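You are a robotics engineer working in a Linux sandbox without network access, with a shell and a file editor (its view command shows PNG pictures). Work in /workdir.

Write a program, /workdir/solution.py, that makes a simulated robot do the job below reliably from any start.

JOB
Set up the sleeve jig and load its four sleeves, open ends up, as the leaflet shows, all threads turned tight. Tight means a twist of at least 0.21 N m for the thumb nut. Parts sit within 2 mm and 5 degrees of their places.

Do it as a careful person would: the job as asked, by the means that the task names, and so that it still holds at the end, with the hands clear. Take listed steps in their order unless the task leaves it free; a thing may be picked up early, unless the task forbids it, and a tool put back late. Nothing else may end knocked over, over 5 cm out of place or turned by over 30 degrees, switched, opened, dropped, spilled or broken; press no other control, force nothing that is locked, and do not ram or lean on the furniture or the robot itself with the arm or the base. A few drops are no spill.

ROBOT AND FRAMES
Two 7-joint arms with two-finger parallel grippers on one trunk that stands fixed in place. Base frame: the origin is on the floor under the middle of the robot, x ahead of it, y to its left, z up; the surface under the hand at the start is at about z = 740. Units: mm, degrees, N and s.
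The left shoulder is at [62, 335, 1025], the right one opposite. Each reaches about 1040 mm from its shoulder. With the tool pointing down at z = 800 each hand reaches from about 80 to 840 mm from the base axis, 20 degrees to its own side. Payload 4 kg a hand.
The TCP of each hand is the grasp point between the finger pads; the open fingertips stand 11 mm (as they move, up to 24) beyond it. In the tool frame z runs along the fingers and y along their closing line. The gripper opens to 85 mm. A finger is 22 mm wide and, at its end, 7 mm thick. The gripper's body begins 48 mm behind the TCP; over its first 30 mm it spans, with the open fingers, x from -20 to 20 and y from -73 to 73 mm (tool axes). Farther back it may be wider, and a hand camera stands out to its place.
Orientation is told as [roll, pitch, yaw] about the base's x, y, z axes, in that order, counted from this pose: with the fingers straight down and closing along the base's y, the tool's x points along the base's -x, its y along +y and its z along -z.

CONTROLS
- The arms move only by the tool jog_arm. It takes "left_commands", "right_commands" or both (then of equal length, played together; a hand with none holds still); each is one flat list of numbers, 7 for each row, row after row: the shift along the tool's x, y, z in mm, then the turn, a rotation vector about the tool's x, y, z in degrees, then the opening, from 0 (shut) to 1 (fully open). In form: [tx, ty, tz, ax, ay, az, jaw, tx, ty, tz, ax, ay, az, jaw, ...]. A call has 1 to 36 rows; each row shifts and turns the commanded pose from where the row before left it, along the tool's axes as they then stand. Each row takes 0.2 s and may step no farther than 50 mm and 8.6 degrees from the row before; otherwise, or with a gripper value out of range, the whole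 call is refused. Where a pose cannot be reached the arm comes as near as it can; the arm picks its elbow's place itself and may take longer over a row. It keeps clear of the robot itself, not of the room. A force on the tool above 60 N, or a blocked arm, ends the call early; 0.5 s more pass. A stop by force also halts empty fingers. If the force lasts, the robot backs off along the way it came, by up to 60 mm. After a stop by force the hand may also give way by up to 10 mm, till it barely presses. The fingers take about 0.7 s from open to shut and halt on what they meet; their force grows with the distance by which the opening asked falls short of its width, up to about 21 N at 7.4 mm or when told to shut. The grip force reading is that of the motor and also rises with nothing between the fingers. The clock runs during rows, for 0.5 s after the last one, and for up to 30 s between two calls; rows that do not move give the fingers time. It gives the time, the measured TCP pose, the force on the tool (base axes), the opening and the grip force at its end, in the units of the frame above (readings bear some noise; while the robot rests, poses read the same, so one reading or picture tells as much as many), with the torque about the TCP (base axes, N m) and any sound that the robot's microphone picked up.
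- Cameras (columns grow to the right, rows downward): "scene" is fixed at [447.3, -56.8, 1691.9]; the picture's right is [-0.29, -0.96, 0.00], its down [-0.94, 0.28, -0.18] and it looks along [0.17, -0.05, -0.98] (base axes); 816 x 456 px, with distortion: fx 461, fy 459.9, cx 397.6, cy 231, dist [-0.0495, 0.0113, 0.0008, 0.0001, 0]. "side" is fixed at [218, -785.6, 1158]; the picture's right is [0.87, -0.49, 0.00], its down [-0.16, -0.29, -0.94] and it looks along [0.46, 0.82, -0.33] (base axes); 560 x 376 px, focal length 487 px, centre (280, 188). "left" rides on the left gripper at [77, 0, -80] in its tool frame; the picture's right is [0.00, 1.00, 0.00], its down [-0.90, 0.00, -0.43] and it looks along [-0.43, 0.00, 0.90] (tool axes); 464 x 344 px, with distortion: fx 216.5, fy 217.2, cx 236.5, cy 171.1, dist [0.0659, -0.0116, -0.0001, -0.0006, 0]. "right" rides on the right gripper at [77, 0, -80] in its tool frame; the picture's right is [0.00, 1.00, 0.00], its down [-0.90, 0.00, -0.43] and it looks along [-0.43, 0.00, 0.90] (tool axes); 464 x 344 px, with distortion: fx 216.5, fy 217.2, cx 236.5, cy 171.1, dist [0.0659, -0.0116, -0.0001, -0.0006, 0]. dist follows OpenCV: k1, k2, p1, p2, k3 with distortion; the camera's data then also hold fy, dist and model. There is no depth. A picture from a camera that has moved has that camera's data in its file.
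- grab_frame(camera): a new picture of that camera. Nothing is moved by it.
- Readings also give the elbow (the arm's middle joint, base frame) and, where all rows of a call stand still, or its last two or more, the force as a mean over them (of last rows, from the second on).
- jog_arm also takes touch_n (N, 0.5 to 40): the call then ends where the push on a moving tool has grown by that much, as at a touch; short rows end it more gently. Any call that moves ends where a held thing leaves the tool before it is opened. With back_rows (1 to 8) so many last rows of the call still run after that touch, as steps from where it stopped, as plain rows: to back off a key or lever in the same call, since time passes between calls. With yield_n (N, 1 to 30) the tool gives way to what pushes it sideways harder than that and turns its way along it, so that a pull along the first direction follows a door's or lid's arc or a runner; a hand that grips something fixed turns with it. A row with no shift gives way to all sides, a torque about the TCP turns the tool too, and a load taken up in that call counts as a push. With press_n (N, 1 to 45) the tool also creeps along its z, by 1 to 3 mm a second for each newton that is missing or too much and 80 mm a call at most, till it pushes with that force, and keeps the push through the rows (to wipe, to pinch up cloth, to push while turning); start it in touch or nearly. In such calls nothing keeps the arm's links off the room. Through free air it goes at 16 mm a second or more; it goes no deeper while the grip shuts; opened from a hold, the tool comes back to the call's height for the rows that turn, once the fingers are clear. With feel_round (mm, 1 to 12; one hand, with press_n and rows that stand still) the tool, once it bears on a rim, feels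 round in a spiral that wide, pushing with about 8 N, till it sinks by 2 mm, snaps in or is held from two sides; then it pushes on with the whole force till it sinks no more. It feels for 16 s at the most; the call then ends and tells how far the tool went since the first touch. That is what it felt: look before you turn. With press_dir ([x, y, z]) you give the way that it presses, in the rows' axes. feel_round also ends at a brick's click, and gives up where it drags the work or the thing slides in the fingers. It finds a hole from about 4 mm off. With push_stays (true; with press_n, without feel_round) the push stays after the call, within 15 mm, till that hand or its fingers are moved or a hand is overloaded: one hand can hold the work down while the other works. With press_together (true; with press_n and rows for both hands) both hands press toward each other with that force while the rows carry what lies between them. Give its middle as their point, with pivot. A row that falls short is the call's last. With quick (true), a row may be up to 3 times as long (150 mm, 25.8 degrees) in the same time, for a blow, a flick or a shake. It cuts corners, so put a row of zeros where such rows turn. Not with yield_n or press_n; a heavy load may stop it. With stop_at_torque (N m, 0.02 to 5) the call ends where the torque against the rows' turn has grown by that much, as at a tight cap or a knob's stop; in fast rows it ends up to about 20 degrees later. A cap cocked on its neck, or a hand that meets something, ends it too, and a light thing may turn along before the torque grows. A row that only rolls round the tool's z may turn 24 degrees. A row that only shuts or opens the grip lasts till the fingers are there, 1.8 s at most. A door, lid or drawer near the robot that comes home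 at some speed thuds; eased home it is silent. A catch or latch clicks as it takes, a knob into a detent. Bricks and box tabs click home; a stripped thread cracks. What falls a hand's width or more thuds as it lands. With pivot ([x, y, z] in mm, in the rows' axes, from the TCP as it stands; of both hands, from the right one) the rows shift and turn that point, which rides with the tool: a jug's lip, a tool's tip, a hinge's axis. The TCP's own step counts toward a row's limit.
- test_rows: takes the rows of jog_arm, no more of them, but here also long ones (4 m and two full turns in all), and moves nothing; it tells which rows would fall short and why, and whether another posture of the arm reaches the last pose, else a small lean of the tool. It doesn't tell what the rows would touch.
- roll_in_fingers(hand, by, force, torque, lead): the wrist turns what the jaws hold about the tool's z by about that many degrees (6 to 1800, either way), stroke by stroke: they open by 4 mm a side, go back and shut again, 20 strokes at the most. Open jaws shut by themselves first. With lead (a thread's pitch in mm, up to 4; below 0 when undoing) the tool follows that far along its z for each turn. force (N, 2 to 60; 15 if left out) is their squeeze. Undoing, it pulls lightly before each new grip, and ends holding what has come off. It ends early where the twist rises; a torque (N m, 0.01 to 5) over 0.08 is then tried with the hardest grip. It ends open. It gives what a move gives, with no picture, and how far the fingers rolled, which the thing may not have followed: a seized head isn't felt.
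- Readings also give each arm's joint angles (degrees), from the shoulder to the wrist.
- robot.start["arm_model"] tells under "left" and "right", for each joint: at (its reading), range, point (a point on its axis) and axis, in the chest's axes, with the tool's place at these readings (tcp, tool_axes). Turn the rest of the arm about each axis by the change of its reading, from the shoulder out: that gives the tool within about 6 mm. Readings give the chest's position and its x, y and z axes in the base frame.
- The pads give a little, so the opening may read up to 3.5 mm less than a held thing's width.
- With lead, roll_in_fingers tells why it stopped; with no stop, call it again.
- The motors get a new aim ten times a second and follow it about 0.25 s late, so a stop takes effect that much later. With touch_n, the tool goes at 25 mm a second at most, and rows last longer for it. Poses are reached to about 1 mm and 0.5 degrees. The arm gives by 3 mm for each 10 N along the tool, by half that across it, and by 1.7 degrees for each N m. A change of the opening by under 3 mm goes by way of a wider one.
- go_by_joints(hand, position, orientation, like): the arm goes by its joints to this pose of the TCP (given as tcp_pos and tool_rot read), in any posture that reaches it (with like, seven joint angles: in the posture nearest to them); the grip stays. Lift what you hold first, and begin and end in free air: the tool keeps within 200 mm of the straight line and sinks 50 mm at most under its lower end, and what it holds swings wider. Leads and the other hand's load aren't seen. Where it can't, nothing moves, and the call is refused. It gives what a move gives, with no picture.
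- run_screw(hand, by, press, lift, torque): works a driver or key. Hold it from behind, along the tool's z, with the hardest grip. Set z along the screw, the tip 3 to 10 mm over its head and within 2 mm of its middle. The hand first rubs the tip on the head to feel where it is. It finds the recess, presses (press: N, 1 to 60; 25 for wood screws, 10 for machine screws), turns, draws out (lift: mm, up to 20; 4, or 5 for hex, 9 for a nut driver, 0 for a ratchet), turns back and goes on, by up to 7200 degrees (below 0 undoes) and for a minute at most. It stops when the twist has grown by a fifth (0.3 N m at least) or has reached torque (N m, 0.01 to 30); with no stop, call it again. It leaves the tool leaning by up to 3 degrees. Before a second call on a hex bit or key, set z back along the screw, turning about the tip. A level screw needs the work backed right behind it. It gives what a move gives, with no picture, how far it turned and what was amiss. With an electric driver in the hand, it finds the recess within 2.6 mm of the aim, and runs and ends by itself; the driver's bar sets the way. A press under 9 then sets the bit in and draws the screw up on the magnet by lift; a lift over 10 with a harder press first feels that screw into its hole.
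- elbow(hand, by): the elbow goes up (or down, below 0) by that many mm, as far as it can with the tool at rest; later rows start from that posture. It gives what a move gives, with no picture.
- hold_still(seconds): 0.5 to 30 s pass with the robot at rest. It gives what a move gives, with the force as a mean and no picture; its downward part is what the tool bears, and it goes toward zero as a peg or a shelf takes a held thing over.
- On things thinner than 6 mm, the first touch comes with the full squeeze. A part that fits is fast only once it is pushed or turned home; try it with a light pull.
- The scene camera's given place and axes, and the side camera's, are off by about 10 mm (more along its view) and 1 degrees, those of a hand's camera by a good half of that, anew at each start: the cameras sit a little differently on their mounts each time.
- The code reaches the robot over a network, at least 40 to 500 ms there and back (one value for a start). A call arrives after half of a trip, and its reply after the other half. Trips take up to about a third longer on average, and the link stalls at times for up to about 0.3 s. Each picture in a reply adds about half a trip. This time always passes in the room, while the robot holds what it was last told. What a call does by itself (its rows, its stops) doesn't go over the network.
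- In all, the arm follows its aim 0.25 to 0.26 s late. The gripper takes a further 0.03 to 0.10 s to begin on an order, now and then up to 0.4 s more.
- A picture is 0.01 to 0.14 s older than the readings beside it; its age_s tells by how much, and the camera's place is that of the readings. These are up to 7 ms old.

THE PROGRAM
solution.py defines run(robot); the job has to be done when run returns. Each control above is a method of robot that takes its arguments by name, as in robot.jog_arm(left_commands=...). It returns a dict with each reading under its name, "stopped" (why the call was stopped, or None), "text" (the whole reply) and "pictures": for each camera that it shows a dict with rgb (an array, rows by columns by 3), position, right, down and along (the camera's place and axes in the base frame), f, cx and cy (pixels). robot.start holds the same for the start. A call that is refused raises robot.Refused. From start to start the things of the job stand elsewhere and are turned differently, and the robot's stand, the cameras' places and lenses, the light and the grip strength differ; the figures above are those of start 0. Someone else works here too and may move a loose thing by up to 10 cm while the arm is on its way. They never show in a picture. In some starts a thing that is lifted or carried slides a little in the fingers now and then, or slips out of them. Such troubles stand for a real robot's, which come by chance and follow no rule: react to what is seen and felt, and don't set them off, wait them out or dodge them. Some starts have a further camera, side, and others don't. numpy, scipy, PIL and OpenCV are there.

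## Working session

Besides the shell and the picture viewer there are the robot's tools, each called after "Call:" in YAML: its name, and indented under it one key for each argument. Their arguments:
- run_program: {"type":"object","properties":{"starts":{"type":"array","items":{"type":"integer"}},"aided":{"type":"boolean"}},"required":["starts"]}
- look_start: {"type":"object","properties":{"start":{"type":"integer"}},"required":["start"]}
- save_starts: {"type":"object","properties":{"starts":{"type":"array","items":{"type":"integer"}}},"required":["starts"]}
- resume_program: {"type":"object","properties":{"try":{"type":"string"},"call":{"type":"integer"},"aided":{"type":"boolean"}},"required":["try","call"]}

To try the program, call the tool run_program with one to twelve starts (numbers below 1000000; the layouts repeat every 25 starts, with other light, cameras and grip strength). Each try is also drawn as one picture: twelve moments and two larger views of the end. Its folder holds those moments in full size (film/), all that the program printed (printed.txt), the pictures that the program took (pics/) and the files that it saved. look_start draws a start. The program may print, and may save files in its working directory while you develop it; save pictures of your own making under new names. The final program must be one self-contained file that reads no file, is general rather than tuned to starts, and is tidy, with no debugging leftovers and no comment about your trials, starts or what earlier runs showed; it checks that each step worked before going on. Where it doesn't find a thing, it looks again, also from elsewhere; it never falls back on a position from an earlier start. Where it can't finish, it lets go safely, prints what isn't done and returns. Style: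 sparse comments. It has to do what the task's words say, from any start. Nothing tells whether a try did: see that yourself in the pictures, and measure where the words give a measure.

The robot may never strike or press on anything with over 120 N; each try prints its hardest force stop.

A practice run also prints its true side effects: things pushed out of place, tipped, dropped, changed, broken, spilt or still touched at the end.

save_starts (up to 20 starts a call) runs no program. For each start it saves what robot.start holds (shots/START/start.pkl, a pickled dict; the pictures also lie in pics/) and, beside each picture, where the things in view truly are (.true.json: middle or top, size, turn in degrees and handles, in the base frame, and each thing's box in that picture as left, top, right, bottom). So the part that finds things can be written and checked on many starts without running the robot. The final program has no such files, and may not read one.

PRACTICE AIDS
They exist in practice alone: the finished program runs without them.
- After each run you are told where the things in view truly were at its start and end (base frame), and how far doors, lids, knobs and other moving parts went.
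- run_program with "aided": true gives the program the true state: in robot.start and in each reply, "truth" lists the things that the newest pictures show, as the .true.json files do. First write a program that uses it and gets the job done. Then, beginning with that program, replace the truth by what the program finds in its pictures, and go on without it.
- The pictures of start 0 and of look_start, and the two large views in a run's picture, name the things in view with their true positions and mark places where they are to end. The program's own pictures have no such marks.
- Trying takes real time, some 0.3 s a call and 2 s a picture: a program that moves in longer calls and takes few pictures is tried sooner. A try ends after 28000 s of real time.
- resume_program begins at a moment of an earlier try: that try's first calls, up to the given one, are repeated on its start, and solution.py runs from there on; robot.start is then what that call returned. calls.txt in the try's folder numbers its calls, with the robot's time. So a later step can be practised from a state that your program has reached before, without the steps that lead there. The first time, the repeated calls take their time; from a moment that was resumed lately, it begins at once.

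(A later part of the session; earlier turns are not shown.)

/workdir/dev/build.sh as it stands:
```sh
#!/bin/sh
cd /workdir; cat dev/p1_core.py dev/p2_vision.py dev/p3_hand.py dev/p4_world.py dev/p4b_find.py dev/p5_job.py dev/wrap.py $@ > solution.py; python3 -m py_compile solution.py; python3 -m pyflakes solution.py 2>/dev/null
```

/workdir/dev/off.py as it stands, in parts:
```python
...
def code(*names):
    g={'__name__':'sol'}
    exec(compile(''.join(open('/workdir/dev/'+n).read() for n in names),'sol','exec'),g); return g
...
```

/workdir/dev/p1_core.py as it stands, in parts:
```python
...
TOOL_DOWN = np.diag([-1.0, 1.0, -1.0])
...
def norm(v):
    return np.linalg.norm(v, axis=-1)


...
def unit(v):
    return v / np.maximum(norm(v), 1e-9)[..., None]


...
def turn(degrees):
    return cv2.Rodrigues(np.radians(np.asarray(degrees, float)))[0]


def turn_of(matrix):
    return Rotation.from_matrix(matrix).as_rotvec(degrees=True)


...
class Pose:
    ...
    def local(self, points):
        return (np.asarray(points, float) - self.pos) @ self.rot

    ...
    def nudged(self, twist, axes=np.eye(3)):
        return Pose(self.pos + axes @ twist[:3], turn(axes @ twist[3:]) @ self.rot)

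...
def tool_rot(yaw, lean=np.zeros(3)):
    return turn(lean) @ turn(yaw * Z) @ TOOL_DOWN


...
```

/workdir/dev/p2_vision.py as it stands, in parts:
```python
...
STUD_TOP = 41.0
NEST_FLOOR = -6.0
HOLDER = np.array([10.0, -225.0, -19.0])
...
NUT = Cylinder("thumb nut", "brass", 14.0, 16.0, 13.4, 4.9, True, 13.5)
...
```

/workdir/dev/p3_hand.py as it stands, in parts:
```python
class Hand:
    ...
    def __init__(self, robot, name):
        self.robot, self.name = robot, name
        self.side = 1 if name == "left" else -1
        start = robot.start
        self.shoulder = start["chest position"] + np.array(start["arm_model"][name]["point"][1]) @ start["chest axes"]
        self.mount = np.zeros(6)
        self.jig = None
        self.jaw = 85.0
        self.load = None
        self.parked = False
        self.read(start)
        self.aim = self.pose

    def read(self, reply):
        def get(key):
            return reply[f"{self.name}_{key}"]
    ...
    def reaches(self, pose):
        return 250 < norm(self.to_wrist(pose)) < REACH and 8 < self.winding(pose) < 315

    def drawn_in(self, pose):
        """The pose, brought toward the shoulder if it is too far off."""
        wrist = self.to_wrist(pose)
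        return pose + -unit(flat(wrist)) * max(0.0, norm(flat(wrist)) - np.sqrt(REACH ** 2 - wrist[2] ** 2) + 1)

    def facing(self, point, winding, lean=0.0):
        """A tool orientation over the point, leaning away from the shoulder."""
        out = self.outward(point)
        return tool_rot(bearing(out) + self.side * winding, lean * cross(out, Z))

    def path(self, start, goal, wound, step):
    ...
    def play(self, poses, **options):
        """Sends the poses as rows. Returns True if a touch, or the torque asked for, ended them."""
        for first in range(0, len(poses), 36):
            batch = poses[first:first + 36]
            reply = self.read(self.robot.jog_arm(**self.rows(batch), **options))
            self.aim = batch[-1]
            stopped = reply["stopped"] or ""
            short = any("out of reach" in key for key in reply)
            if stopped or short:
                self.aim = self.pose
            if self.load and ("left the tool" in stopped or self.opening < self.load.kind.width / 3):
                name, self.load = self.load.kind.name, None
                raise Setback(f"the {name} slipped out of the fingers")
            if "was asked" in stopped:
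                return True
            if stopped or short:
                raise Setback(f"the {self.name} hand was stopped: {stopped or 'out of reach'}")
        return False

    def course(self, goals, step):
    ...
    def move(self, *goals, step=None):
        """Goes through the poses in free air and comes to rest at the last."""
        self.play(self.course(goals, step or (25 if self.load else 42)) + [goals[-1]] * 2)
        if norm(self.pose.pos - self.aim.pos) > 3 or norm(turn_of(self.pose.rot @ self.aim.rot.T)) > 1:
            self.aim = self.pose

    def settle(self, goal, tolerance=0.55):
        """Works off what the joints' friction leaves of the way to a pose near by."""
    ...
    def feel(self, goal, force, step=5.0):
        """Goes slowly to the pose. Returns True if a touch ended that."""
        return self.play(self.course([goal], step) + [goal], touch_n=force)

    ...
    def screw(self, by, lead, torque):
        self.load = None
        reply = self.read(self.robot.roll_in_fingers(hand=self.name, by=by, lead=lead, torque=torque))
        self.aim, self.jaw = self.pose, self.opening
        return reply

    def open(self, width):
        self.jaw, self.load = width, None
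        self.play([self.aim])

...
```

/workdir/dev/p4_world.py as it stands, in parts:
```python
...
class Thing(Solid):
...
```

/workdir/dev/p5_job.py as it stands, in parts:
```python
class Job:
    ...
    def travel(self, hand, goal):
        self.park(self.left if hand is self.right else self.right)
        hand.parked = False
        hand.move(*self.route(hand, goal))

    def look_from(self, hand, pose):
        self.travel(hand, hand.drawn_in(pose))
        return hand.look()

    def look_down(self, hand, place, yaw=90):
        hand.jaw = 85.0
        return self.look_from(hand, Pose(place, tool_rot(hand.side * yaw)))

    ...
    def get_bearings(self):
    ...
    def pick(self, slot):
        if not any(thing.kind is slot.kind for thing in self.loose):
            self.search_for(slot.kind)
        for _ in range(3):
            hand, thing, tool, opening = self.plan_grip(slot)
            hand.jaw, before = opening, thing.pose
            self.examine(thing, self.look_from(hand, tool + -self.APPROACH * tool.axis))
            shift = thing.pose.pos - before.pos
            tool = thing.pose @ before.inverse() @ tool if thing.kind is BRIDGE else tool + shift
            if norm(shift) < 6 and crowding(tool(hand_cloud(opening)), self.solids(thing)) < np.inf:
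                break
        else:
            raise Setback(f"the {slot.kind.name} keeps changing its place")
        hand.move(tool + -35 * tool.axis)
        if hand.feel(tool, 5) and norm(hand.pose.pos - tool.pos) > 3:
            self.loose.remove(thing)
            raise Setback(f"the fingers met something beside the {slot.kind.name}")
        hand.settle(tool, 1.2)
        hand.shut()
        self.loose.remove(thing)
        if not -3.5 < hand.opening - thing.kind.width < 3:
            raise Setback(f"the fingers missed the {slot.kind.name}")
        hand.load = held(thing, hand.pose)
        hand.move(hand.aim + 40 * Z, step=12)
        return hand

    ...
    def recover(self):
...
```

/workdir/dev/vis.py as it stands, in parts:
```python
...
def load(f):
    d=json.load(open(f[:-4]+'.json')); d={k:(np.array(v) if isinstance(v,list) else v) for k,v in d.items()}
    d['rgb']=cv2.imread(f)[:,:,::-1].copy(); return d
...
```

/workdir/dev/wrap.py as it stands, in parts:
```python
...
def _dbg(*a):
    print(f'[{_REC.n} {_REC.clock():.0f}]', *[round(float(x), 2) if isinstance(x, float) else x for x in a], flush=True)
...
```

```bash
cd /workdir; python3 -c "import mujoco" 2>&1 | tail -1; python3 -c "import numba" 2>&1 | tail -1; which gcc g++ cc; nproc; sed -n '40,47p' runs/008_start1/calls.log | cut -c1-200; cat > /tmp/t3.py <<'E'
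import sys; sys.path.insert(0,'/workdir/dev')
from off import *
g=code('p1_core.py'); globals().update({k:v for k,v in g.items() if not k.startswith('__')})
np.set_printoptions(precision=1,suppress=True,linewidth=200)
log=pickle.load(open(f'/workdir/runs/{sys.argv[1]}/log.pkl','rb'))
def P(r,h): return Pose(r[h+'_tcp_pos'],Rotation.from_euler('xyz',r[h+'_tool_rot'],degrees=True).as_matrix()@TOOL_DOWN)
cmd={h:P(log[0][2],h) for h in('left','right')}; last=dict(cmd)
for n,(name,k,r) in enumerate(log):
    if 'left_tcp_pos' not in r or n==0: continue
    h=k.get('hand') or ('left' if 'left_commands' in k else 'right'); c0=cmd[h]
    if name=='jog_arm':
        for row in np.reshape(k[h+'_commands'],(-1,7)): cmd[h]=cmd[h]@Pose(row[:3],turn(row[3:6]))
    m=P(r,h)
    if int(sys.argv[2])<=n<=int(sys.argv[3]): print(n,h[0],name[:4],'T' if 'touch_n' in k else ' ','d',cmd[h].pos-c0.pos,'err',m.pos-cmd[h].pos,turn_of(m.rot@cmd[h].rot.T),(r['stopped'] or '')[28:] if n in(115,) else bool(r['stopped']))
    if r['stopped'] or name!='jog_arm' or 'press_n' in k: cmd[h]=m
E
python3 /tmp/t3.py 008_start0 25 135
```

```text
ModuleNotFoundError: No module named 'numba'
2
40 l grab_frame 
41 127.4 l jog_  [667.9 16.3 813.7] [0.1 -10.1 0.0] F [-0.3 0.2 -0.3] Tz -0.01 o 40.2 j7 128.3 
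42 130.2 l jog_ {'touch_n': 5} [674.0 16.3 779.2] [0.1 -10.1 0.0] F [0.3 -0.3 -0.4] Tz 0.02 o 40.2 j7 128.0 
43 131.7 l jog_  [674.0 16.3 779.3] [0.1 -10.1 0.0] F [-0.9 0.3 -0.3] Tz 0.01 o 21.7 j7 128.0 
44 134.1 l jog_  [674.3 16.4 820.2] [0.1 -10.1 0.0] F [-0.2 -0.5 0.0] Tz 0.0 o 21.7 j7 129.6 
45 138.1 l jog_  [560.7 -171.3 863.6] [0.0 -10.0 -0.1] F [-1.8 -1.0 0.6] Tz -0.04 o 0.2 j7 117.5 {'stopped': 'stopped in row 14 (left hand): the held thing left the tool; the commanded pose is now the
46 139.4 l jog_  [562.2 -169.7 863.1] [0.1 -10.1 0.0] F [-0.3 0.1 -0.1] Tz 0.0 o 8.1 j7 117.5 
47 141.7 l jog_  [556.8 -170.0 917.9] [0.1 -10.1 0.0] F [-0.1 -0.2 0.0] Tz 0.01 o 8.1 j7 119.7 
25 l jog_   d [-244.2  570.8   97.5] err [-1.2 -0.2  0.6] [ 0.  -0.1  0.2] False
26 r jog_   d [ 365.7  318.5 -157.6] err [0.2 0.7 0.4] [ 0.3  0.2 -0. ] False
28 r jog_   d [ -1.   1. -30.] err [-0.1  0.4  0.5] [ 0.3  0.2 -0. ] False
29 r jog_ T d [  0.  -0. -35.] err [-0.6 -0.1  1. ] [ 0.3  0.2 -0. ] False
30 r jog_   d [0. 0. 0.] err [-0.5 -0.   1.1] [ 0.3  0.2 -0. ] False
31 r jog_   d [ 0.  0. 40.] err [-0.3  0.1  0.8] [ 0.3  0.2 -0. ] False
32 r jog_   d [-89.4  14.5  20.7] err [-1.4  1.   1. ] [0.2 0.1 0.2] False
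34 r jog_   d [ -0.7   0.3 -10.4] err [-1.6  0.4 -0.1] [ 0.  -0.1  0.2] False
35 r jog_   d [ 1.6 -0.4  0.1] err [-1.   0.5  1. ] [ 0.1 -0.1  0.4] False
36 r jog_   d [-0.4 -0.  -0.7] err [-0.6  0.5  0.8] [ 0.2  0.3 -0. ] False
37 r jog_   d [-0.4 -0.  -0.1] err [-1.2  0.9  1.1] [ 0.2  0.1 -0.2] False
38 r jog_   d [ 0.2 -0.2 -0.2] err [-1.6  1.1  0.9] [0.2 0.  0.1] False
39 r jog_ T d [ -0.    0.  -19.1] err [-0.4  0.6  3.6] [ 0.2 -0.   0.1] False
40 r jog_   d [0. 0. 0.] err [-0.5  0.4  1. ] [ 0.1 -0.   0.1] False
41 r jog_   d [ 0.2 -0.2 55. ] err [-0.3  0.1  1.1] [ 0.2 -0.   0.1] False
43 r jog_   d [-21.4 115.5 -20.3] err [-1.3  0.7  1.5] [ 0.1  0.1 -0. ] False
45 r jog_   d [ -0.5  -0.2 -30. ] err [-1.2  0.4  2.9] [ 0.1  0.1 -0. ] False
46 r jog_ T d [  1.2  -0.4 -37.9] err [-0.2  0.6  0. ] [ 0.1  0.2 -0. ] False
47 r jog_   d [-1.  -0.2  2.9] err [-1.   0.5  0.3] [0.3 0.3 0. ] False
48 r jog_   d [0. 0. 0.] err [-1.1  0.5  0.3] [ 0.2  0.3 -0. ] False
49 r jog_   d [0. 0. 0.] err [-1.2  0.5  0.3] [0.3 0.3 0. ] False
50 r jog_   d [-0.2  0.1 55. ] err [-0.   0.1  0.8] [ 0.2  0.3 -0. ] False
51 r jog_   d [123.6  30.4   5.8] err [-1.1  0.7  2.2] [-0.   0.2 -0.1] False
53 r jog_   d [  9.1  -1.8 -28.2] err [0.3 0.5 1.7] [-0.   0.2 -0.1] False
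54 r jog_ T d [ 11.6  -3.1 -32.9] err [0.  1.1 1.2] [-0.   0.2 -0.1] False
55 r jog_   d [-1.3 -0.7  1.5] err [-0.7  0.7  1. ] [-0.1  0.2  0.2] False
56 r jog_   d [0. 0. 0.] err [-1.1  0.5  1.5] [-0.1  0.2  0.2] False
57 r jog_   d [-0.1  0.  40. ] err [-0.3  0.8  0.7] [-0.1  0.2  0.2] False
58 r jog_   d [-126.8 -183.5   18.1] err [27.4 37.7 25.7] [-0.1 -0.1 -3.3] True
59 r jog_   d [0. 0. 0.] err [-0.5  3.7  0.1] [0.1 0.1 0.1] False
60 r jog_   d [-9.7  0.4 54.1] err [ 0.3  3.2 -0.1] [0.1 0.1 0. ] False
61 r jog_   d [ 15.6 135.3 -74.2] err [1.2 3.4 1.6] [0.4 0.2 0.1] False
63 r jog_   d [ -0.1  -0.7 -30. ] err [0.4 2.8 0.4] [0.4 0.2 0.1] False
64 r jog_ T d [  0.1  -0.  -35. ] err [-2.   3.1  1.1] [0.4 0.2 0.1] False
65 r jog_   d [ 1.9  0.3 -1.1] err [-1.2  3.   1.2] [0.1 0.5 0.1] False
66 r jog_   d [0. 0. 0.] err [-1.3  3.1  1.1] [0.1 0.5 0.1] False
67 r jog_   d [-0.1  0.1 40. ] err [-1.1  3.6  0.8] [0.1 0.5 0.1] False
68 r jog_   d [ -29.2 -176.    20.6] err [0.2 3.5 0.4] [0.  0.2 0.2] False
70 r jog_   d [-0.3  0.  -9.9] err [0.8 4.  0.8] [0.2 0.1 0.2] False
71 r jog_   d [-0.6 -0.6 -1. ] err [0.1 3.5 0.7] [ 0.3  0.3 -0.1] False
72 r jog_   d [0.5 0.3 0.1] err [-0.2  4.6  0.6] [0.3 0.4 0.2] False
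73 r jog_   d [ 0.3 -0.6  0.1] err [-0.7  3.9  0.4] [0.4 0.5 0.3] False
74 r jog_   d [0.3 0.2 0.1] err [-0.6  4.8  0.2] [ 0.3  0.  -0.1] False
75 r jog_ T d [  0.   -0.  -19.3] err [-0.3  4.4  4.5] [ 0.3  0.  -0.1] True
76 r jog_   d [0. 0. 0.] err [0. 0. 0.] [0. 0. 0.] False
77 r jog_   d [-0.1 -0.1 55. ] err [-0.2 -0.3 -0.4] [0. 0. 0.] False
79 r jog_   d [165.4 -20.3 -23.5] err [-0.1 -0.2 -0.1] [-0.  0.  0.] False
81 r jog_   d [  3.9   1.9 -29.6] err [-1.   1.4 -0.5] [-0.  0.  0.] False
82 r jog_ T d [  6.1   0.  -34.5] err [-0.3 -0.3  0.1] [-0.  0.  0.] False
83 r jog_   d [0. 0. 0.] err [-0.4 -0.2  0.3] [-0.  0.  0.] False
84 r jog_   d [ 0.  0. 40.] err [ 0.1 -0.6 -1.1] [-0.  0.  0.] False
85 r jog_   d [-179.1  -41.9   19.1] err [-0.5 -1.1 -0.7] [0.1 0.1 0.2] False
87 r jog_   d [ -0.6  -0.1 -10.6] err [-0.3 -0.5 -0.1] [0.1 0.1 0.2] False
88 r jog_   d [0.3 0.5 0.1] err [-0.4 -0.  -0.1] [ 0.  -0.2 -0. ] False
89 r jog_ T d [  0.    0.  -20.1] err [ 0.3 -0.2  4.8] [ 0.  -0.3 -0. ] True
90 r jog_   d [0. 0. 0.] err [-0.9  0.4 -0.2] [-0.1  0.  -0. ] False
91 r jog_   d [-5.  -0.2 54.8] err [ 0.4  0.7 -1. ] [0. 0. 0.] False
93 r jog_   d [0. 0. 0.] err [ 0.4  0.7 -1.1] [0. 0. 0.] False
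94 r jog_   d [-5.  -0.2 54.8] err [-0.8  0.5  0.6] [0. 0. 0.] False
95 r jog_   d [0. 0. 0.] err [-0.9  0.5  0.5] [0. 0. 0.] False
96 r jog_   d [-5.  -0.2 54.8] err [0.5 0.8 0.1] [0. 0. 0.] False
97 r jog_   d [0. 0. 0.] err [ 0.4  0.8 -0.1] [0. 0. 0.] False
98 r jog_   d [-5.  -0.2 54.8] err [0.3 1.4 1. ] [0. 0. 0.] False
99 r jog_   d [0. 0. 0.] err [0.3 1.4 0.8] [0. 0. 0.] False
100 r jog_   d [-5.  -0.2 54.8] err [1.1 1.  0.9] [-0.1  0.  -0. ] False
101 r jog_   d [0. 0. 0.] err [1.1 1.  0.8] [0. 0. 0.] False
102 r jog_   d [-5.  -0.2 54.8] err [0.8 1.3 0.3] [0. 0. 0.] False
103 r jog_   d [ 168.9   30.2 -304. ] err [-1.5 -0.1  0.5] [-0.1  0.3  0.1] False
105 r jog_   d [ -0.1   1.2 -29.5] err [-1.8 -0.3  0.1] [ 0.1  0.4 -0.1] False
106 r jog_ T d [ -0.1   0.1 -35. ] err [-1.6  1.  -1.1] [ 0.1  0.4 -0.1] False
107 r jog_   d [ 1.6 -1.   1.1] err [-1.2  1.6 -0.8] [ 0.1  0.2 -0.1] False
108 r jog_   d [0. 0. 0.] err [-1.3  1.7 -0.8] [ 0.1  0.2 -0. ] False
109 r jog_   d [ 0.  0. 40.] err [-0.4  0.8 -1. ] [ 0.1  0.2 -0.1] False
110 r jog_   d [-136.5    1.    44.4] err [-3.2  3.4 -0.9] [-0.2  0.3  0.2] False
112 r jog_   d [ 3.1 -3.3 -9.8] err [-3.3  2.9 -0.1] [-0.   0.3  0.2] False
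113 r jog_   d [ 0.1  0.4 -0.8] err [-2.1  1.2 -0.7] [0.1 0.3 0. ] False
114 r jog_   d [-0.9  1.2  0.4] err [-2.1  1.4 -0.5] [0.1 0.4 0. ] False
115 r jog_ T d [  0.1   0.1 -24.6] err [-1.5  1.3 19.2] [ 0.2  0.5 -0.3] ): the force on the tool changed by as much as was asked; the commanded pose now lies on the row's line, as far along as the tool got
116 r jog_ T d [ -0.    0.  -20.1] err [ 1.2  0.2 14.2] [ 0.2 -0.2 -0.1] True
117 r jog_ T d [  0.    0.  -14.2] err [-1.1 -0.1 14.1] [-0.3 -0.1  0.3] True
118 r jog_   d [ 0.   0.  21.9] err [ 0.4 -0.7 -1.3] [0. 0. 0.] False
120 r jog_   d [ -1.6   1.2 -11.7] err [ 1.3 -0.7  0.3] [0.1 0.1 0.2] False
121 r jog_   d [-1.3  0.7 -0.3] err [ 1.1 -0.5  0.5] [-0.3  0.3 -0. ] False
122 r jog_   d [ 0.1 -0.1 -0.1] err [ 0.7 -0.3 -0.3] [-0.4  0.4 -0.1] False
123 r jog_   d [ 0.3 -0.2  0.5] err [ 0.5 -0.7 -0.1] [-0.1  0.3  0.3] False
124 r jog_ T d [  0.    0.  -25.1] err [ 0.5 -0.8 13.4] [-0.   0.3  0.1] True
125 r jog_ T d [ -0.   -0.  -13.4] err [0.3 0.1 6.5] [ 0.2  0.  -0.1] True
126 r jog_   d [0. 0. 0.] err [0. 0. 0.] [0. 0. 0.] False
127 r jog_   d [-1.1  1.1 55. ] err [ 1.3 -0.6  0.2] [0. 0. 0.] False
129 r jog_   d [-189.    45.   -52.6] err [ 0.8 -1.9 -0.4] [-0.1 -0.   0.1] False
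131 r jog_   d [ -1.7  -1.6 -30. ] err [ 0.7 -1.4 -1. ] [-0.1 -0.   0.1] False
132 r jog_ T d [ -0.  -0. -35.] err [-0.5  0.5 -0.3] [-0.1  0.1  0.1] False
133 r jog_   d [0. 0. 0.] err [-0.3  0.5 -0.1] [-0.1 -0.   0. ] False
134 r jog_   d [ 0.  0. 40.] err [-0.5  0.7 -0.3] [-0.1 -0.   0. ] False
135 r jog_   d [192.4  82.6  60.9] err [ 0.  -0.3  0.2] [-0.2  0.1  0.2] Falsewhich: no gcc in (/usr/local/sbin:/usr/local/bin:/usr/sbin:/usr/bin:/sbin:/bin)
which: no g++ in (/usr/local/sbin:/usr/local/bin:/usr/sbin:/usr/bin:/sbin:/bin)
which: no cc in (/usr/local/sbin:/usr/local/bin:/usr/sbin:/usr/bin:/sbin:/bin)
```

```bash
cd /workdir; python3 -c "import mujoco; print(mujoco.__version__)"; python3 - <<'E'
p='dev/p3_hand.py'; s=open(p).read()
s=s.replace("        self.aim = self.pose\n\n    def read","        self.lose_aim()\n\n    def lose_aim(self):\n        self.aim, self.doubt = self.pose, 4.0\n\n    def read",1)
s=s.replace('''            self.aim = batch[-1]
            stopped = reply["stopped"] or ""
            short = any("out of reach" in key for key in reply)
            if stopped or short:
                self.aim = self.pose
''','''            stopped = reply["stopped"] or ""
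            short = any("out of reach" in key for key in reply)
            if "on the row's line" in stopped:
                way = unit(batch[-1].pos - self.aim.pos)
                self.aim = Pose(self.aim.pos + way * (way @ (self.pose.pos - self.aim.pos)), batch[-1].rot)
                self.doubt += 0.3
            elif stopped or short:
                self.lose_aim()
            else:
                self.aim = batch[-1]
''')
s=s.replace('''        self.play(self.course(goals, step or (25 if self.load else 42)) + [goals[-1]] * 2)
        if norm(self.pose.pos - self.aim.pos) > 3 or norm(turn_of(self.pose.rot @ self.aim.rot.T)) > 1:
            self.aim = self.pose
''','''        self.doubt += 0.02 + (0.003 * norm(goals[-1].pos - self.aim.pos)) ** 2
        self.play(self.course(goals, step or (25 if self.load else 42)) + [goals[-1]] * 2)
        gain = self.doubt / (self.doubt + 0.4)
        self.aim = self.aim.nudged(gain * np.r_[self.pose.pos - self.aim.pos, turn_of(self.pose.rot @ self.aim.rot.T)])
        self.doubt *= 1 - gain
''')
s=s.replace('''        self.aim = self.pose
        self.feel(self.aim + -4 * Z, 2, 1.5)''','''        self.lose_aim()
        self.feel(self.aim + -4 * Z, 2, 1.5)''')
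s=s.replace("        self.aim, self.jaw = self.pose, self.opening\n","        self.jaw = self.opening\n        self.lose_aim()\n")
open(p,'w').write(s)
p='dev/p5_job.py'; s=open(p).read()
s=s.replace("        hand.settle(tool, 1.2)\n","")
open(p,'w').write(s)
p='dev/p2_vision.py'; s=open(p).read()
s=s.replace("NEST_FLOOR = -6.0","NEST_FLOOR = -4.5")
open(p,'w').write(s)
E
cat > dev/exp1.py <<'E'
def _things():
    t = _REC.truth; return t['things'] if isinstance(t, dict) else t
def _real_run(robot):
    job = Job(robot); R, L = job.hands
    job.get_bearings(); J = job.jig
    first = J.pos[1] > -100
    job.travel(R, Pose(J([-100, -60, 100]), tool_rot(-60)))
    if first:
        def rows(k, **o):
            R.read(robot.jog_arm(right_commands=[float(v) for r in k for v in (*r, 0, 0, 0, 1)], **o))
        for s in (1, -1) * 3: rows([(0, 0, 3 * s)] * 5 + [(0, 0, 0)], touch_n=5)
        for s in (1, -1) * 3: rows([(0.3 * s, 0, 0), (0, 0, 0)])
        for s in (1, -1) * 3: rows([(0, 0, 2 * s), (0, 0, 0)])
        for s in (1, -1) * 2: rows([(0, 0, 0)] * 4, press_n=6, press_dir=[0, 0, s])
        for s in (1, -1) * 2: rows([(0, 0, 0)] * 4, press_n=6, press_dir=[0, 0, s], yield_n=3)
        R.lose_aim(); R.move(R.aim + 10 * Z)
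    drops = ([(7, (-150, -130), 25), (8, (-150, -20), 25), (9, (-40, -100), 5), (0, (-130, 90), 40), (1, (-44, 10), 10), (5, (-200, 150), 50)] if first else
             [(8, (-170, -100), 25), (7, (-20, 10), 10), (10, (-52, -90), 5), (0, (-46, 60), 0), (1, (-140, 40), 50), (2, (-62, 120), 20)])
    for k, (x, y), lean in drops:
        for _ in range(2):
            try:
                hand = job.pick(job.slots[k])
                kind = hand.load.kind
                p = J([x, y, 85 + kind.height / 2]); job.travel(hand, hand.drawn_in(Pose(p, hand.facing(p, 90, lean))))
                hand.open(70); job.loose.append(Thing(kind, Pose(J([x, y, -30]))))
                job.loose[-1].kind = NUT
                hand.play([hand.aim] * 5)
                break
            except Setback as e:
                _dbg(e); job.recover()
        job.loose = [t for t in job.loose if t.pose.pos[2] != J([0, 0, -30])[2] and not (t.kind is NUT and abs(t.pose.pos[2] - 755) < 1)]
    T = {}
    for hand, x, y, yaw in ((R, -60, 120, 90), (R, -60, -110, 90), (R, -150, -60, 20), (L, -60, 150, 90)):
        job.look_down(hand, J([x, y, 215]), yaw)
        for q in _things(): T[q['name'], tuple(q['centre'])] = q
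    for q in T.values(): _dbg(q['name'], J.local(q['centre']), q['tilt'], q['yaw'])
    for q in T.values():
        c = np.array(q['centre']); l = J.local(c)
        if (q['tilt'] > 8 or (abs(l[0]) < 60 and abs(l[1]) < 150)) and c[2] > 700 and 'bridge' not in q['name']:
            hand = R if c[1] < 30 else L
            for w in (20, 110, 200, 290):
                r = hand.facing(c, w, 0); p = Pose(c - 85 * r[:, 2] + 55 * r[:, 0], r); p.pos[2] = max(p.pos[2], J.pos[2] + 68)
                if hand.reaches(p):
                    try: hand.jaw = 60; job.look_from(hand, p)
                    except Setback as e: _dbg(e)
E
dev/build.sh dev/exp1.py; python3 - <<'E'
import json
for s in range(25):
    T=[]
    for c in('scene','side','left','right'): T+=json.load(open(f'/workdir/shots/{s}/pics/000_{c}.true.json'))['things']
    import numpy as np
    S={tuple(q['centre']) for q in T if 'sleeve' in q['name']}
    J=np.mean(list(S),0)-[10,-225,0]
    b=[q for q in T if 'bridge' in q['name']][0]
    print(s,J[:2],'bridge',b['centre'],b['yaw'],b['tilt'],sorted({(q['name'][0],int(q['centre'][0]),int(q['centre'][1])) for q in T if q['name'].split()[-1] in('nest','nut')}))
E
```

```text
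3.10.0
0 [ 605. -170.] bridge [740.0, -170.0, 759.0] -90.0 0 [('b', 694, -110), ('b', 783, -158), ('r', 583, 19), ('r', 731, 43), ('t', 413, -124), ('t', 600, 114)]
1 [ 555. -220.] bridge [677.0, -237.0, 759.0] -90.0 0 [('b', 423, -256), ('b', 449, 6), ('r', 677, 15), ('r', 754, 76), ('t', 441, -185), ('t', 502, 179)]
2 [ 555. -220.] bridge [675.0, -221.0, 759.0] -99.0 0 [('b', 499, 170), ('b', 662, -26), ('r', 443, -168), ('r', 493, -32), ('t', 434, -29), ('t', 485, 14)]
3 [ 655. -170.] bridge [789.0, -154.0, 759.0] -92.0 0 [('b', 661, 79), ('b', 721, 40), ('r', 668, 31), ('r', 841, 2), ('t', 519, -202), ('t', 611, 42)]
4 [ 605. -220.] bridge [740.0, -220.0, 759.0] -90.0 0 [('b', 746, 119), ('b', 787, -147), ('r', 606, -18), ('r', 724, 8), ('t', 468, -137), ('t', 486, -55)]
5 [ 605. -220.] bridge [740.0, -220.0, 759.0] -90.0 0 [('b', 522, -8), ('b', 741, -39), ('r', 473, -88), ('r', 503, -160), ('t', 573, -3), ('t', 672, 129)]
6 [655. -70.] bridge [790.0, -70.0, 759.0] -90.0 0 [('b', 469, -93), ('b', 743, -84), ('r', 524, 126), ('r', 758, 116), ('t', 451, 83), ('t', 518, 182)]
7 [ 555. -170.] bridge [705.0, -151.0, 759.0] -90.0 0 [('b', 487, 92), ('b', 642, -172), ('r', 351, -26), ('r', 474, -117), ('t', 544, 179), ('t', 721, 70)]
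8 [ 655. -170.] bridge [753.0, -84.0, 754.0] -84.0 42 [('b', 518, -72), ('b', 664, 63), ('r', 453, -5), ('r', 577, 171), ('t', 522, 211), ('t', 835, -196)]
9 [ 605. -120.] bridge [740.0, -102.0, 759.0] -86.0 0 [('b', 505, -6), ('b', 614, 179), ('r', 674, 68), ('r', 681, -18), ('t', 537, 254), ('t', 697, 170)]
10 [ 555. -170.] bridge [696.0, -244.0, 758.0] -84.0 5 [('b', 342, -98), ('b', 730, 153), ('r', 459, -56), ('r', 679, 158), ('t', 444, -188), ('t', 635, 84)]
11 [605. -20.] bridge [762.0, -105.0, 758.0] -92.0 5 [('b', 488, 111), ('b', 692, 259), ('r', 596, 159), ('r', 688, -7), ('t', 358, 172), ('t', 643, 213)]
12 [ 605. -120.] bridge [736.0, -136.0, 759.0] -86.0 0 [('b', 512, -167), ('b', 701, 207), ('r', 433, -107), ('r', 720, 138), ('t', 395, -8), ('t', 456, 229)]
13 [ 605. -220.] bridge [740.0, -220.0, 759.0] -90.0 0 [('b', 540, -5), ('b', 686, -191), ('r', 577, 61), ('r', 694, -22), ('t', 441, -90), ('t', 718, 81)]
14 [655. -20.] bridge [773.0, 0.0, 759.0] -93.0 0 [('b', 480, 13), ('b', 759, 193), ('r', 547, 125), ('r', 732, 313), ('t', 643, 282), ('t', 701, 201)]
15 [605. -70.] bridge [739.0, -53.0, 759.0] -90.0 0 [('b', 514, -119), ('b', 685, -128), ('r', 465, 107), ('r', 706, 121), ('t', 468, -7), ('t', 659, 128)]
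16 [655. -70.] bridge [797.0, -69.0, 759.0] -82.0 0 [('b', 664, 168), ('b', 741, 143), ('r', 482, 61), ('r', 559, -51), ('t', 468, 128), ('t', 499, -29)]
17 [ 605. -170.] bridge [770.0, -155.0, 759.0] -91.0 0 [('b', 473, 91), ('b', 534, 20), ('r', 490, -29), ('r', 675, 51), ('t', 459, -138), ('t', 693, 115)]
18 [ 605. -170.] bridge [697.0, -155.0, 752.0] -90.0 31 [('b', 474, -176), ('b', 680, 233), ('r', 716, 124), ('r', 884, 5), ('t', 402, 35), ('t', 499, 116)]
19 [ 655. -170.] bridge [776.0, -187.0, 759.0] -90.0 0 [('b', 546, -93), ('b', 630, 37), ('r', 706, 31), ('r', 724, -175), ('t', 752, 100), ('t', 783, 36)]
20 [ 605. -170.] bridge [761.0, -185.0, 759.0] -89.0 0 [('b', 484, 64), ('b', 718, 144), ('r', 453, -89), ('r', 476, -23), ('t', 500, -140), ('t', 662, 149)]
21 [ 555. -170.] bridge [690.0, -170.0, 759.0] -90.0 0 [('b', 438, 188), ('b', 743, -138), ('r', 433, -211), ('r', 589, 92), ('t', 638, -122), ('t', 745, -222)]
22 [605. -70.] bridge [740.0, -70.0, 759.0] -90.0 0 [('b', 430, -64), ('b', 687, 157), ('r', 499, -118), ('r', 695, -54), ('t', 465, 16), ('t', 669, 207)]
23 [555. -70.] bridge [690.0, -70.0, 759.0] -90.0 0 [('b', 484, 288), ('b', 739, -127), ('r', 332, 133), ('r', 736, 135), ('t', 388, -37), ('t', 622, 126)]
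24 [ 555. -120.] bridge [671.0, -200.0, 758.0] -88.0 5 [('b', 546, 250), ('b', 708, 212), ('r', 407, 56), ('r', 619, 56), ('t', 516, 135), ('t', 702, 47)]
```

Call:
run_program:
  starts: [22,4]
  aided: true

```text
start 22: the program ran to its end; ended at 385 s after 169 calls; force stops 0; side effects: none; picture: runs/009_start22/film.png
truly, at the start (base frame, mm): blue nest middle [430.0, -64.0, 753.0], turned 165.0 degrees; aluminium sleeve middle [593.0, -315.0, 778.0], turned 90.0 degrees; red nest middle [499.0, -118.0, 753.0], turned -129.0 degrees; copper sleeve middle [593.0, -275.0, 778.0], turned 90.0 degrees; blue nest middle [687.0, 157.0, 753.0], turned 139.0 degrees; aluminium sleeve middle [637.0, -275.0, 778.0], turned 90.0 degrees; red nest middle [695.0, -54.0, 753.0], turned 57.0 degrees; copper sleeve middle [637.0, -315.0, 778.0], turned 90.0 degrees; guide bridge middle [740.0, -70.0, 759.0], turned -90.0 degrees; thumb nut middle [465.0, 16.0, 748.0], turned -118.0 degrees; thumb nut middle [669.0, 207.0, 748.0], turned -70.0 degrees
truly, at the end (base frame, mm): blue nest middle [505.0, 52.0, 753.0], turned -177.0 degrees; aluminium sleeve middle [491.0, -203.0, 744.0], turned 115.0 degrees; red nest middle [504.0, -181.0, 751.0], turned -63.0 degrees; copper sleeve middle [593.0, -275.0, 778.0], turned 91.0 degrees; blue nest middle [687.0, 157.0, 753.0], turned 139.0 degrees; aluminium sleeve middle [574.0, -171.0, 756.0], turned 28.0 degrees; red nest middle [695.0, -54.0, 753.0], turned 57.0 degrees; copper sleeve middle [527.0, 9.0, 744.0], turned -149.0 degrees; guide bridge middle [740.0, -70.0, 759.0], turned -90.0 degrees; thumb nut middle [512.0, 233.0, 754.0], turned -102.0 degrees; thumb nut middle [669.0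, 207.0, 748.0], turned -70.0 degrees; gripper body middle [598.0, -465.0, 769.0], turned -90.0 degrees; centring bush middle [545.0, -610.0, 749.0], turned 90.0 degrees; gripper body middle [598.0, -545.0, 769.0], turned -90.0 degrees; centring bush middle [600.0, -610.0, 749.0], turned 90.0 degrees
[-0.1 -0.3 -2.8] tilt 0 yaw 90.0
[64 150] the copper sleeve is not where it was seen
[66 154] grip plan right [ 636.8 -313.8  821.1] (np.float64(-90.00000000000001), array([-0.8, -0.6,  0. ])) 26.0 1.51
[68 156] examined copper sleeve [ 637.4 -314.4  781.8] [-0.  0.  1.] 0.45 0.79 truth-est [-0.4 -0.6 -3.8] tilt 0 yaw 90.0
[75 171] grip plan right [ 592.8 -314.2  820.7] (np.float64(-90.00000000000001), array([-0.8, -0.6,  0. ])) 26.0 2.87
[77 174] examined aluminium sleeve [ 593.8 -314.7  781.4] [-0.  0.  1.] 0.51 1.0 truth-est [-0.8 -0.3 -3.4] tilt 0 yaw 90.0
[84 188] grip plan right [429.3 -65.3 777.4] (np.float64(-59.99999999999999), array([ 0.,  0., -0.])) 40.0 2.35
[86 192] examined blue nest [430.4 -64.4 753. ] [-0.  0.  1.] 0.8 0.99 truth-est [-0.4  0.4  0. ] tilt 0 yaw 165.0
[86 192] gone thumb nut [455.6 -90.6 753.9]
[93 207] grip plan right [ 499.7 -118.5  777.4] (np.float64(-59.99999999999999), array([-0.1, -0. ,  0. ])) 40.0 1.9
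[95 211] examined red nest [ 499.4 -118.   752.9] [-0.  0.  1.] 0.8 0.83 truth-est [-0.4 -0.   0.1] tilt 0 yaw -129.0
[102 225] grip plan right [475.5  19.4 769.9] (np.float64(29.999999999999996), array([ 0., -0.,  0.])) 46.0 6.84
[104 231] examined thumb nut [465.8  15.3 752.5] [0. 0. 1.] 0.33 1.0 truth-est [-0.8  0.7 -4.5] tilt 0 yaw -118.0
[104 231] noticed blue nest [504.8  51.9 753. ] [-0. -0.  1.] 0.8
[104 231] the thumb nut is not where it was seen
[106 235] grip plan right [465.2  14.5 765.3] (np.float64(29.999999999999993), array([ 0.,  0., -0.])) 46.0 8.81
[108 237] examined thumb nut [465.1  15.1 748. ] [ 0. -0.  1.] 0.59 0.88 truth-est [-0.1  0.9 -0. ] tilt 0 yaw -118.0
[124 272] blue nest [-100.4  122.5  -29.4] 0 -177.0
[124 272] aluminium sleeve [-114.9 -132.3  -41.7] 90 115.0
[124 272] red nest [-101.8 -110.4  -34.6] 90 -63.0
[124 272] copper sleeve [ -12.7 -204.9   -9.7] 0 91.0
[124 272] blue nest [ 81.7 227.3 -29.7] 0 139.0
[124 272] aluminium sleeve [ -31.8 -100.6  -30.1] 90 28.0
[124 272] red nest [ 89.4  16.3 -32.7] 0 57.0
[124 272] copper sleeve [-78.6  79.6 -39.2] 90 -149.0
[124 272] guide bridge [134.4   0.1 -27.3] 0 -90.0
[124 272] thumb nut [-93.2 303.5 -26. ] 90 -102.0
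[124 272] thumb nut [ 63.7 277.4 -33.8] 0 -70.0
[124 272] leaflet [319.5  -1.7  84.9] 0 -90.0
[124 272] gripper body [  -8.1 -394.8  -21.3] 0 -90.0
[124 272] gripper body [  -8.2 -474.8  -22.4] 0 -90.0
[124 272] centring bush [ -61.5 -539.4  -42.8] 0 90.0
[124 272] centring bush [  -6.5 -539.5  -43.3] 0 90.0
real time 453 cpu 44

start 4: the program ran to its end; ended at 354 s after 147 calls; force stops 0; side effects: none; picture: runs/009_start4/film.png
truly, at the start (base frame, mm): blue nest middle [787.0, -147.0, 753.0], turned -136.0 degrees; aluminium sleeve middle [593.0, -465.0, 778.0], turned 90.0 degrees; red nest middle [724.0, 8.0, 753.0], turned -164.0 degrees; copper sleeve middle [593.0, -425.0, 778.0], turned 90.0 degrees; blue nest middle [746.0, 119.0, 753.0], turned 82.0 degrees; aluminium sleeve middle [637.0, -425.0, 778.0], turned 90.0 degrees; red nest middle [606.0, -18.0, 753.0], turned 52.0 degrees; copper sleeve middle [637.0, -465.0, 778.0], turned 90.0 degrees; guide bridge middle [740.0, -220.0, 759.0], turned -90.0 degrees; thumb nut middle [486.0, -55.0, 748.0], turned 8.0 degrees; thumb nut middle [468.0, -137.0, 748.0], turned 107.0 degrees; gripper body middle [598.0, -615.0, 769.0], turned -90.0 degrees
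truly, at the end (base frame, mm): blue nest middle [504.0, -88.0, 751.0], turned -64.0 degrees; aluminium sleeve middle [573.0, -215.0, 756.0], turned 76.0 degrees; red nest middle [724.0, 8.0, 753.0], turned -164.0 degrees; copper sleeve middle [510.0, -435.0, 744.0], turned 96.0 degrees; blue nest middle [525.0, -315.0, 751.0], turned -19.0 degrees; aluminium sleeve middle [637.0, -425.0, 778.0], turned 90.0 degrees; red nest middle [434.0, 40.0, 753.0], turned 67.0 degrees; copper sleeve middle [558.0, -310.0, 784.0], turned 108.0 degrees; guide bridge middle [740.0, -220.0, 759.0], turned -90.0 degrees; thumb nut middle [484.0, -53.0, 748.0], turned 13.0 degrees; thumb nut middle [468.0, -137.0, 748.0], turned 107.0 degrees; gripper body middle [598.0, -615.0, 769.0], turned -90.0 degrees; gripper body middle [598.0, -695.0, 769.0], turned -90.0 degrees; leaflet middle [919.0, -207.0, 873.0], turned -89.0 degrees; centring bush middle [600.0, -760.0, 749.0], turned 90.0 degrees; knurled nut middle [725.0, -735.0, 748.0], turned 90.0 degrees
plan right [ 593.2 -424.2  817.6] (np.float64(-75.00000000000003), array([-0. , -0.3,  0. ])) 26.0 1.86
[28 92] examined copper sleeve [ 593.3 -424.1  778.3] [-0.  0.  1.] 0.41 0.67 truth-est [-0.3 -0.9 -0.3] tilt 0 yaw 90.0
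[35 106] grip plan right [ 593.4 -464.2  817.6] (np.float64(-105.0), array([-0. , -0.3,  0. ])) 26.0 2.36
[37 109] examined aluminium sleeve [ 593.2 -464.4  778.4] [ 0. -0.  1.] 0.67 1.0 truth-est [-0.2 -0.6 -0.4] tilt 0 yaw 90.0
[37 109] gone thumb nut [ 674.1 -540.   747.8]
[44 125] grip plan right [ 637.4 -464.1  817.8] (np.float64(-105.0), array([-0. , -0.3,  0. ])) 26.0 2.83
[46 128] examined copper sleeve [ 637.5 -463.9  778.5] [-0.  0.  1.] 0.44 0.64 truth-est [-0.5 -1.1 -0.5] tilt 0 yaw 90.0
[53 143] grip plan right [ 784.4 -145.7  778.7] (np.float64(-14.99938392314293), array([-2.6, -9.7,  0. ])) 40.0 15.43
[55 147] examined blue nest [ 786.7 -146.7  752.8] [-0.  0.  1.] 0.52 0.99 truth-est [ 0.3 -0.3  0.2] tilt 0 yaw -136.0
[62 161] grip plan right [605.9 -16.6 777.2] (np.float64(-59.99999999999999), array([ 0., -0.,  0.])) 40.0 1.84
[64 163] examined red nest [606.3 -17.9 752.8] [-0.  0.  1.] 0.53 0.94 truth-est [-0.3 -0.1  0.2] tilt 0 yaw 52.0
[69 175] the right hand was stopped: out of reach
[74 187] grip plan right [435.4  40.  777.2] (np.float64(-45.000000000000014), array([ 0., -0.,  0.])) 40.0 0.55
[76 189] examined red nest [435.3  40.3 752.8] [-0.  0.  1.] 0.57 0.88 truth-est [-1.3  0.7  0.2] tilt 0 yaw 67.0
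[81 200] the right hand was stopped: out of reach
[86 212] grip plan right [742.  115.6 779.5] (np.float64(-150.00119598406732), array([ 10. , -17.3,   0. ])) 40.0 26.96
[88 217] examined blue nest [746.8 118.5 752.8] [-0. -0.  1.] 0.62 1.0 truth-est [-0.8  0.5  0.2] tilt 0 yaw 82.0
[104 248] blue nest [-101.   131.8  -33.3] 90 -64.0
[104 248] aluminium sleeve [-32.5   4.5 -28.6] 90 76.0
[104 248] red nest [119.4 226.9 -32.2] 0 -164.0
[104 248] copper sleeve [ -96.4 -215.2  -40.4] 90 96.0
[104 248] blue nest [-80.9 -95.3 -33.5] 90 -19.0
[104 248] aluminium sleeve [  30.8 -205.8   -7. ] 0 90.0
[104 248] red nest [-170.5  260.1  -30.9] 0 67.0
[104 248] copper sleeve [-47.8 -90.5  -0.6] 0 108.0
[104 248] guide bridge [134.5  -1.2 -26.4] 0 -90.0
[104 248] thumb nut [-120.9  166.9  -36.2] 0 13.0
[104 248] thumb nut [-137.2   82.9  -36.1] 0 107.0
[104 248] leaflet [314.1  11.1  86.8] 0 -89.0
[104 248] gripper body [  -9.  -395.6  -15.9] 0 -90.0
[104 248] gripper body [  -9.4 -475.6  -15.9] 0 -90.0
real time 453 cpu 42
```

```bash
cd /tmp; for b in osmesa egl; do MUJOCO_GL=$b timeout 60 python3 -c "
import mujoco,time
m=mujoco.MjModel.from_xml_string('<mujoco><worldbody><light pos=\"0 0 2\"/><geom type=\"sphere\" size=\".1\"/></worldbody></mujoco>')
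d=mujoco.MjData(m); mujoco.mj_forward(m,d); r=mujoco.Renderer(m,344,464); r.update_scene(d); t=time.time(); print('$b',r.render().mean(),time.time()-t)" 2>&1 | tail -1; done
```

```text
AttributeError: 'NoneType' object has no attribute 'glGetError'
AttributeError: 'NoneType' object has no attribute 'eglQueryString'
```

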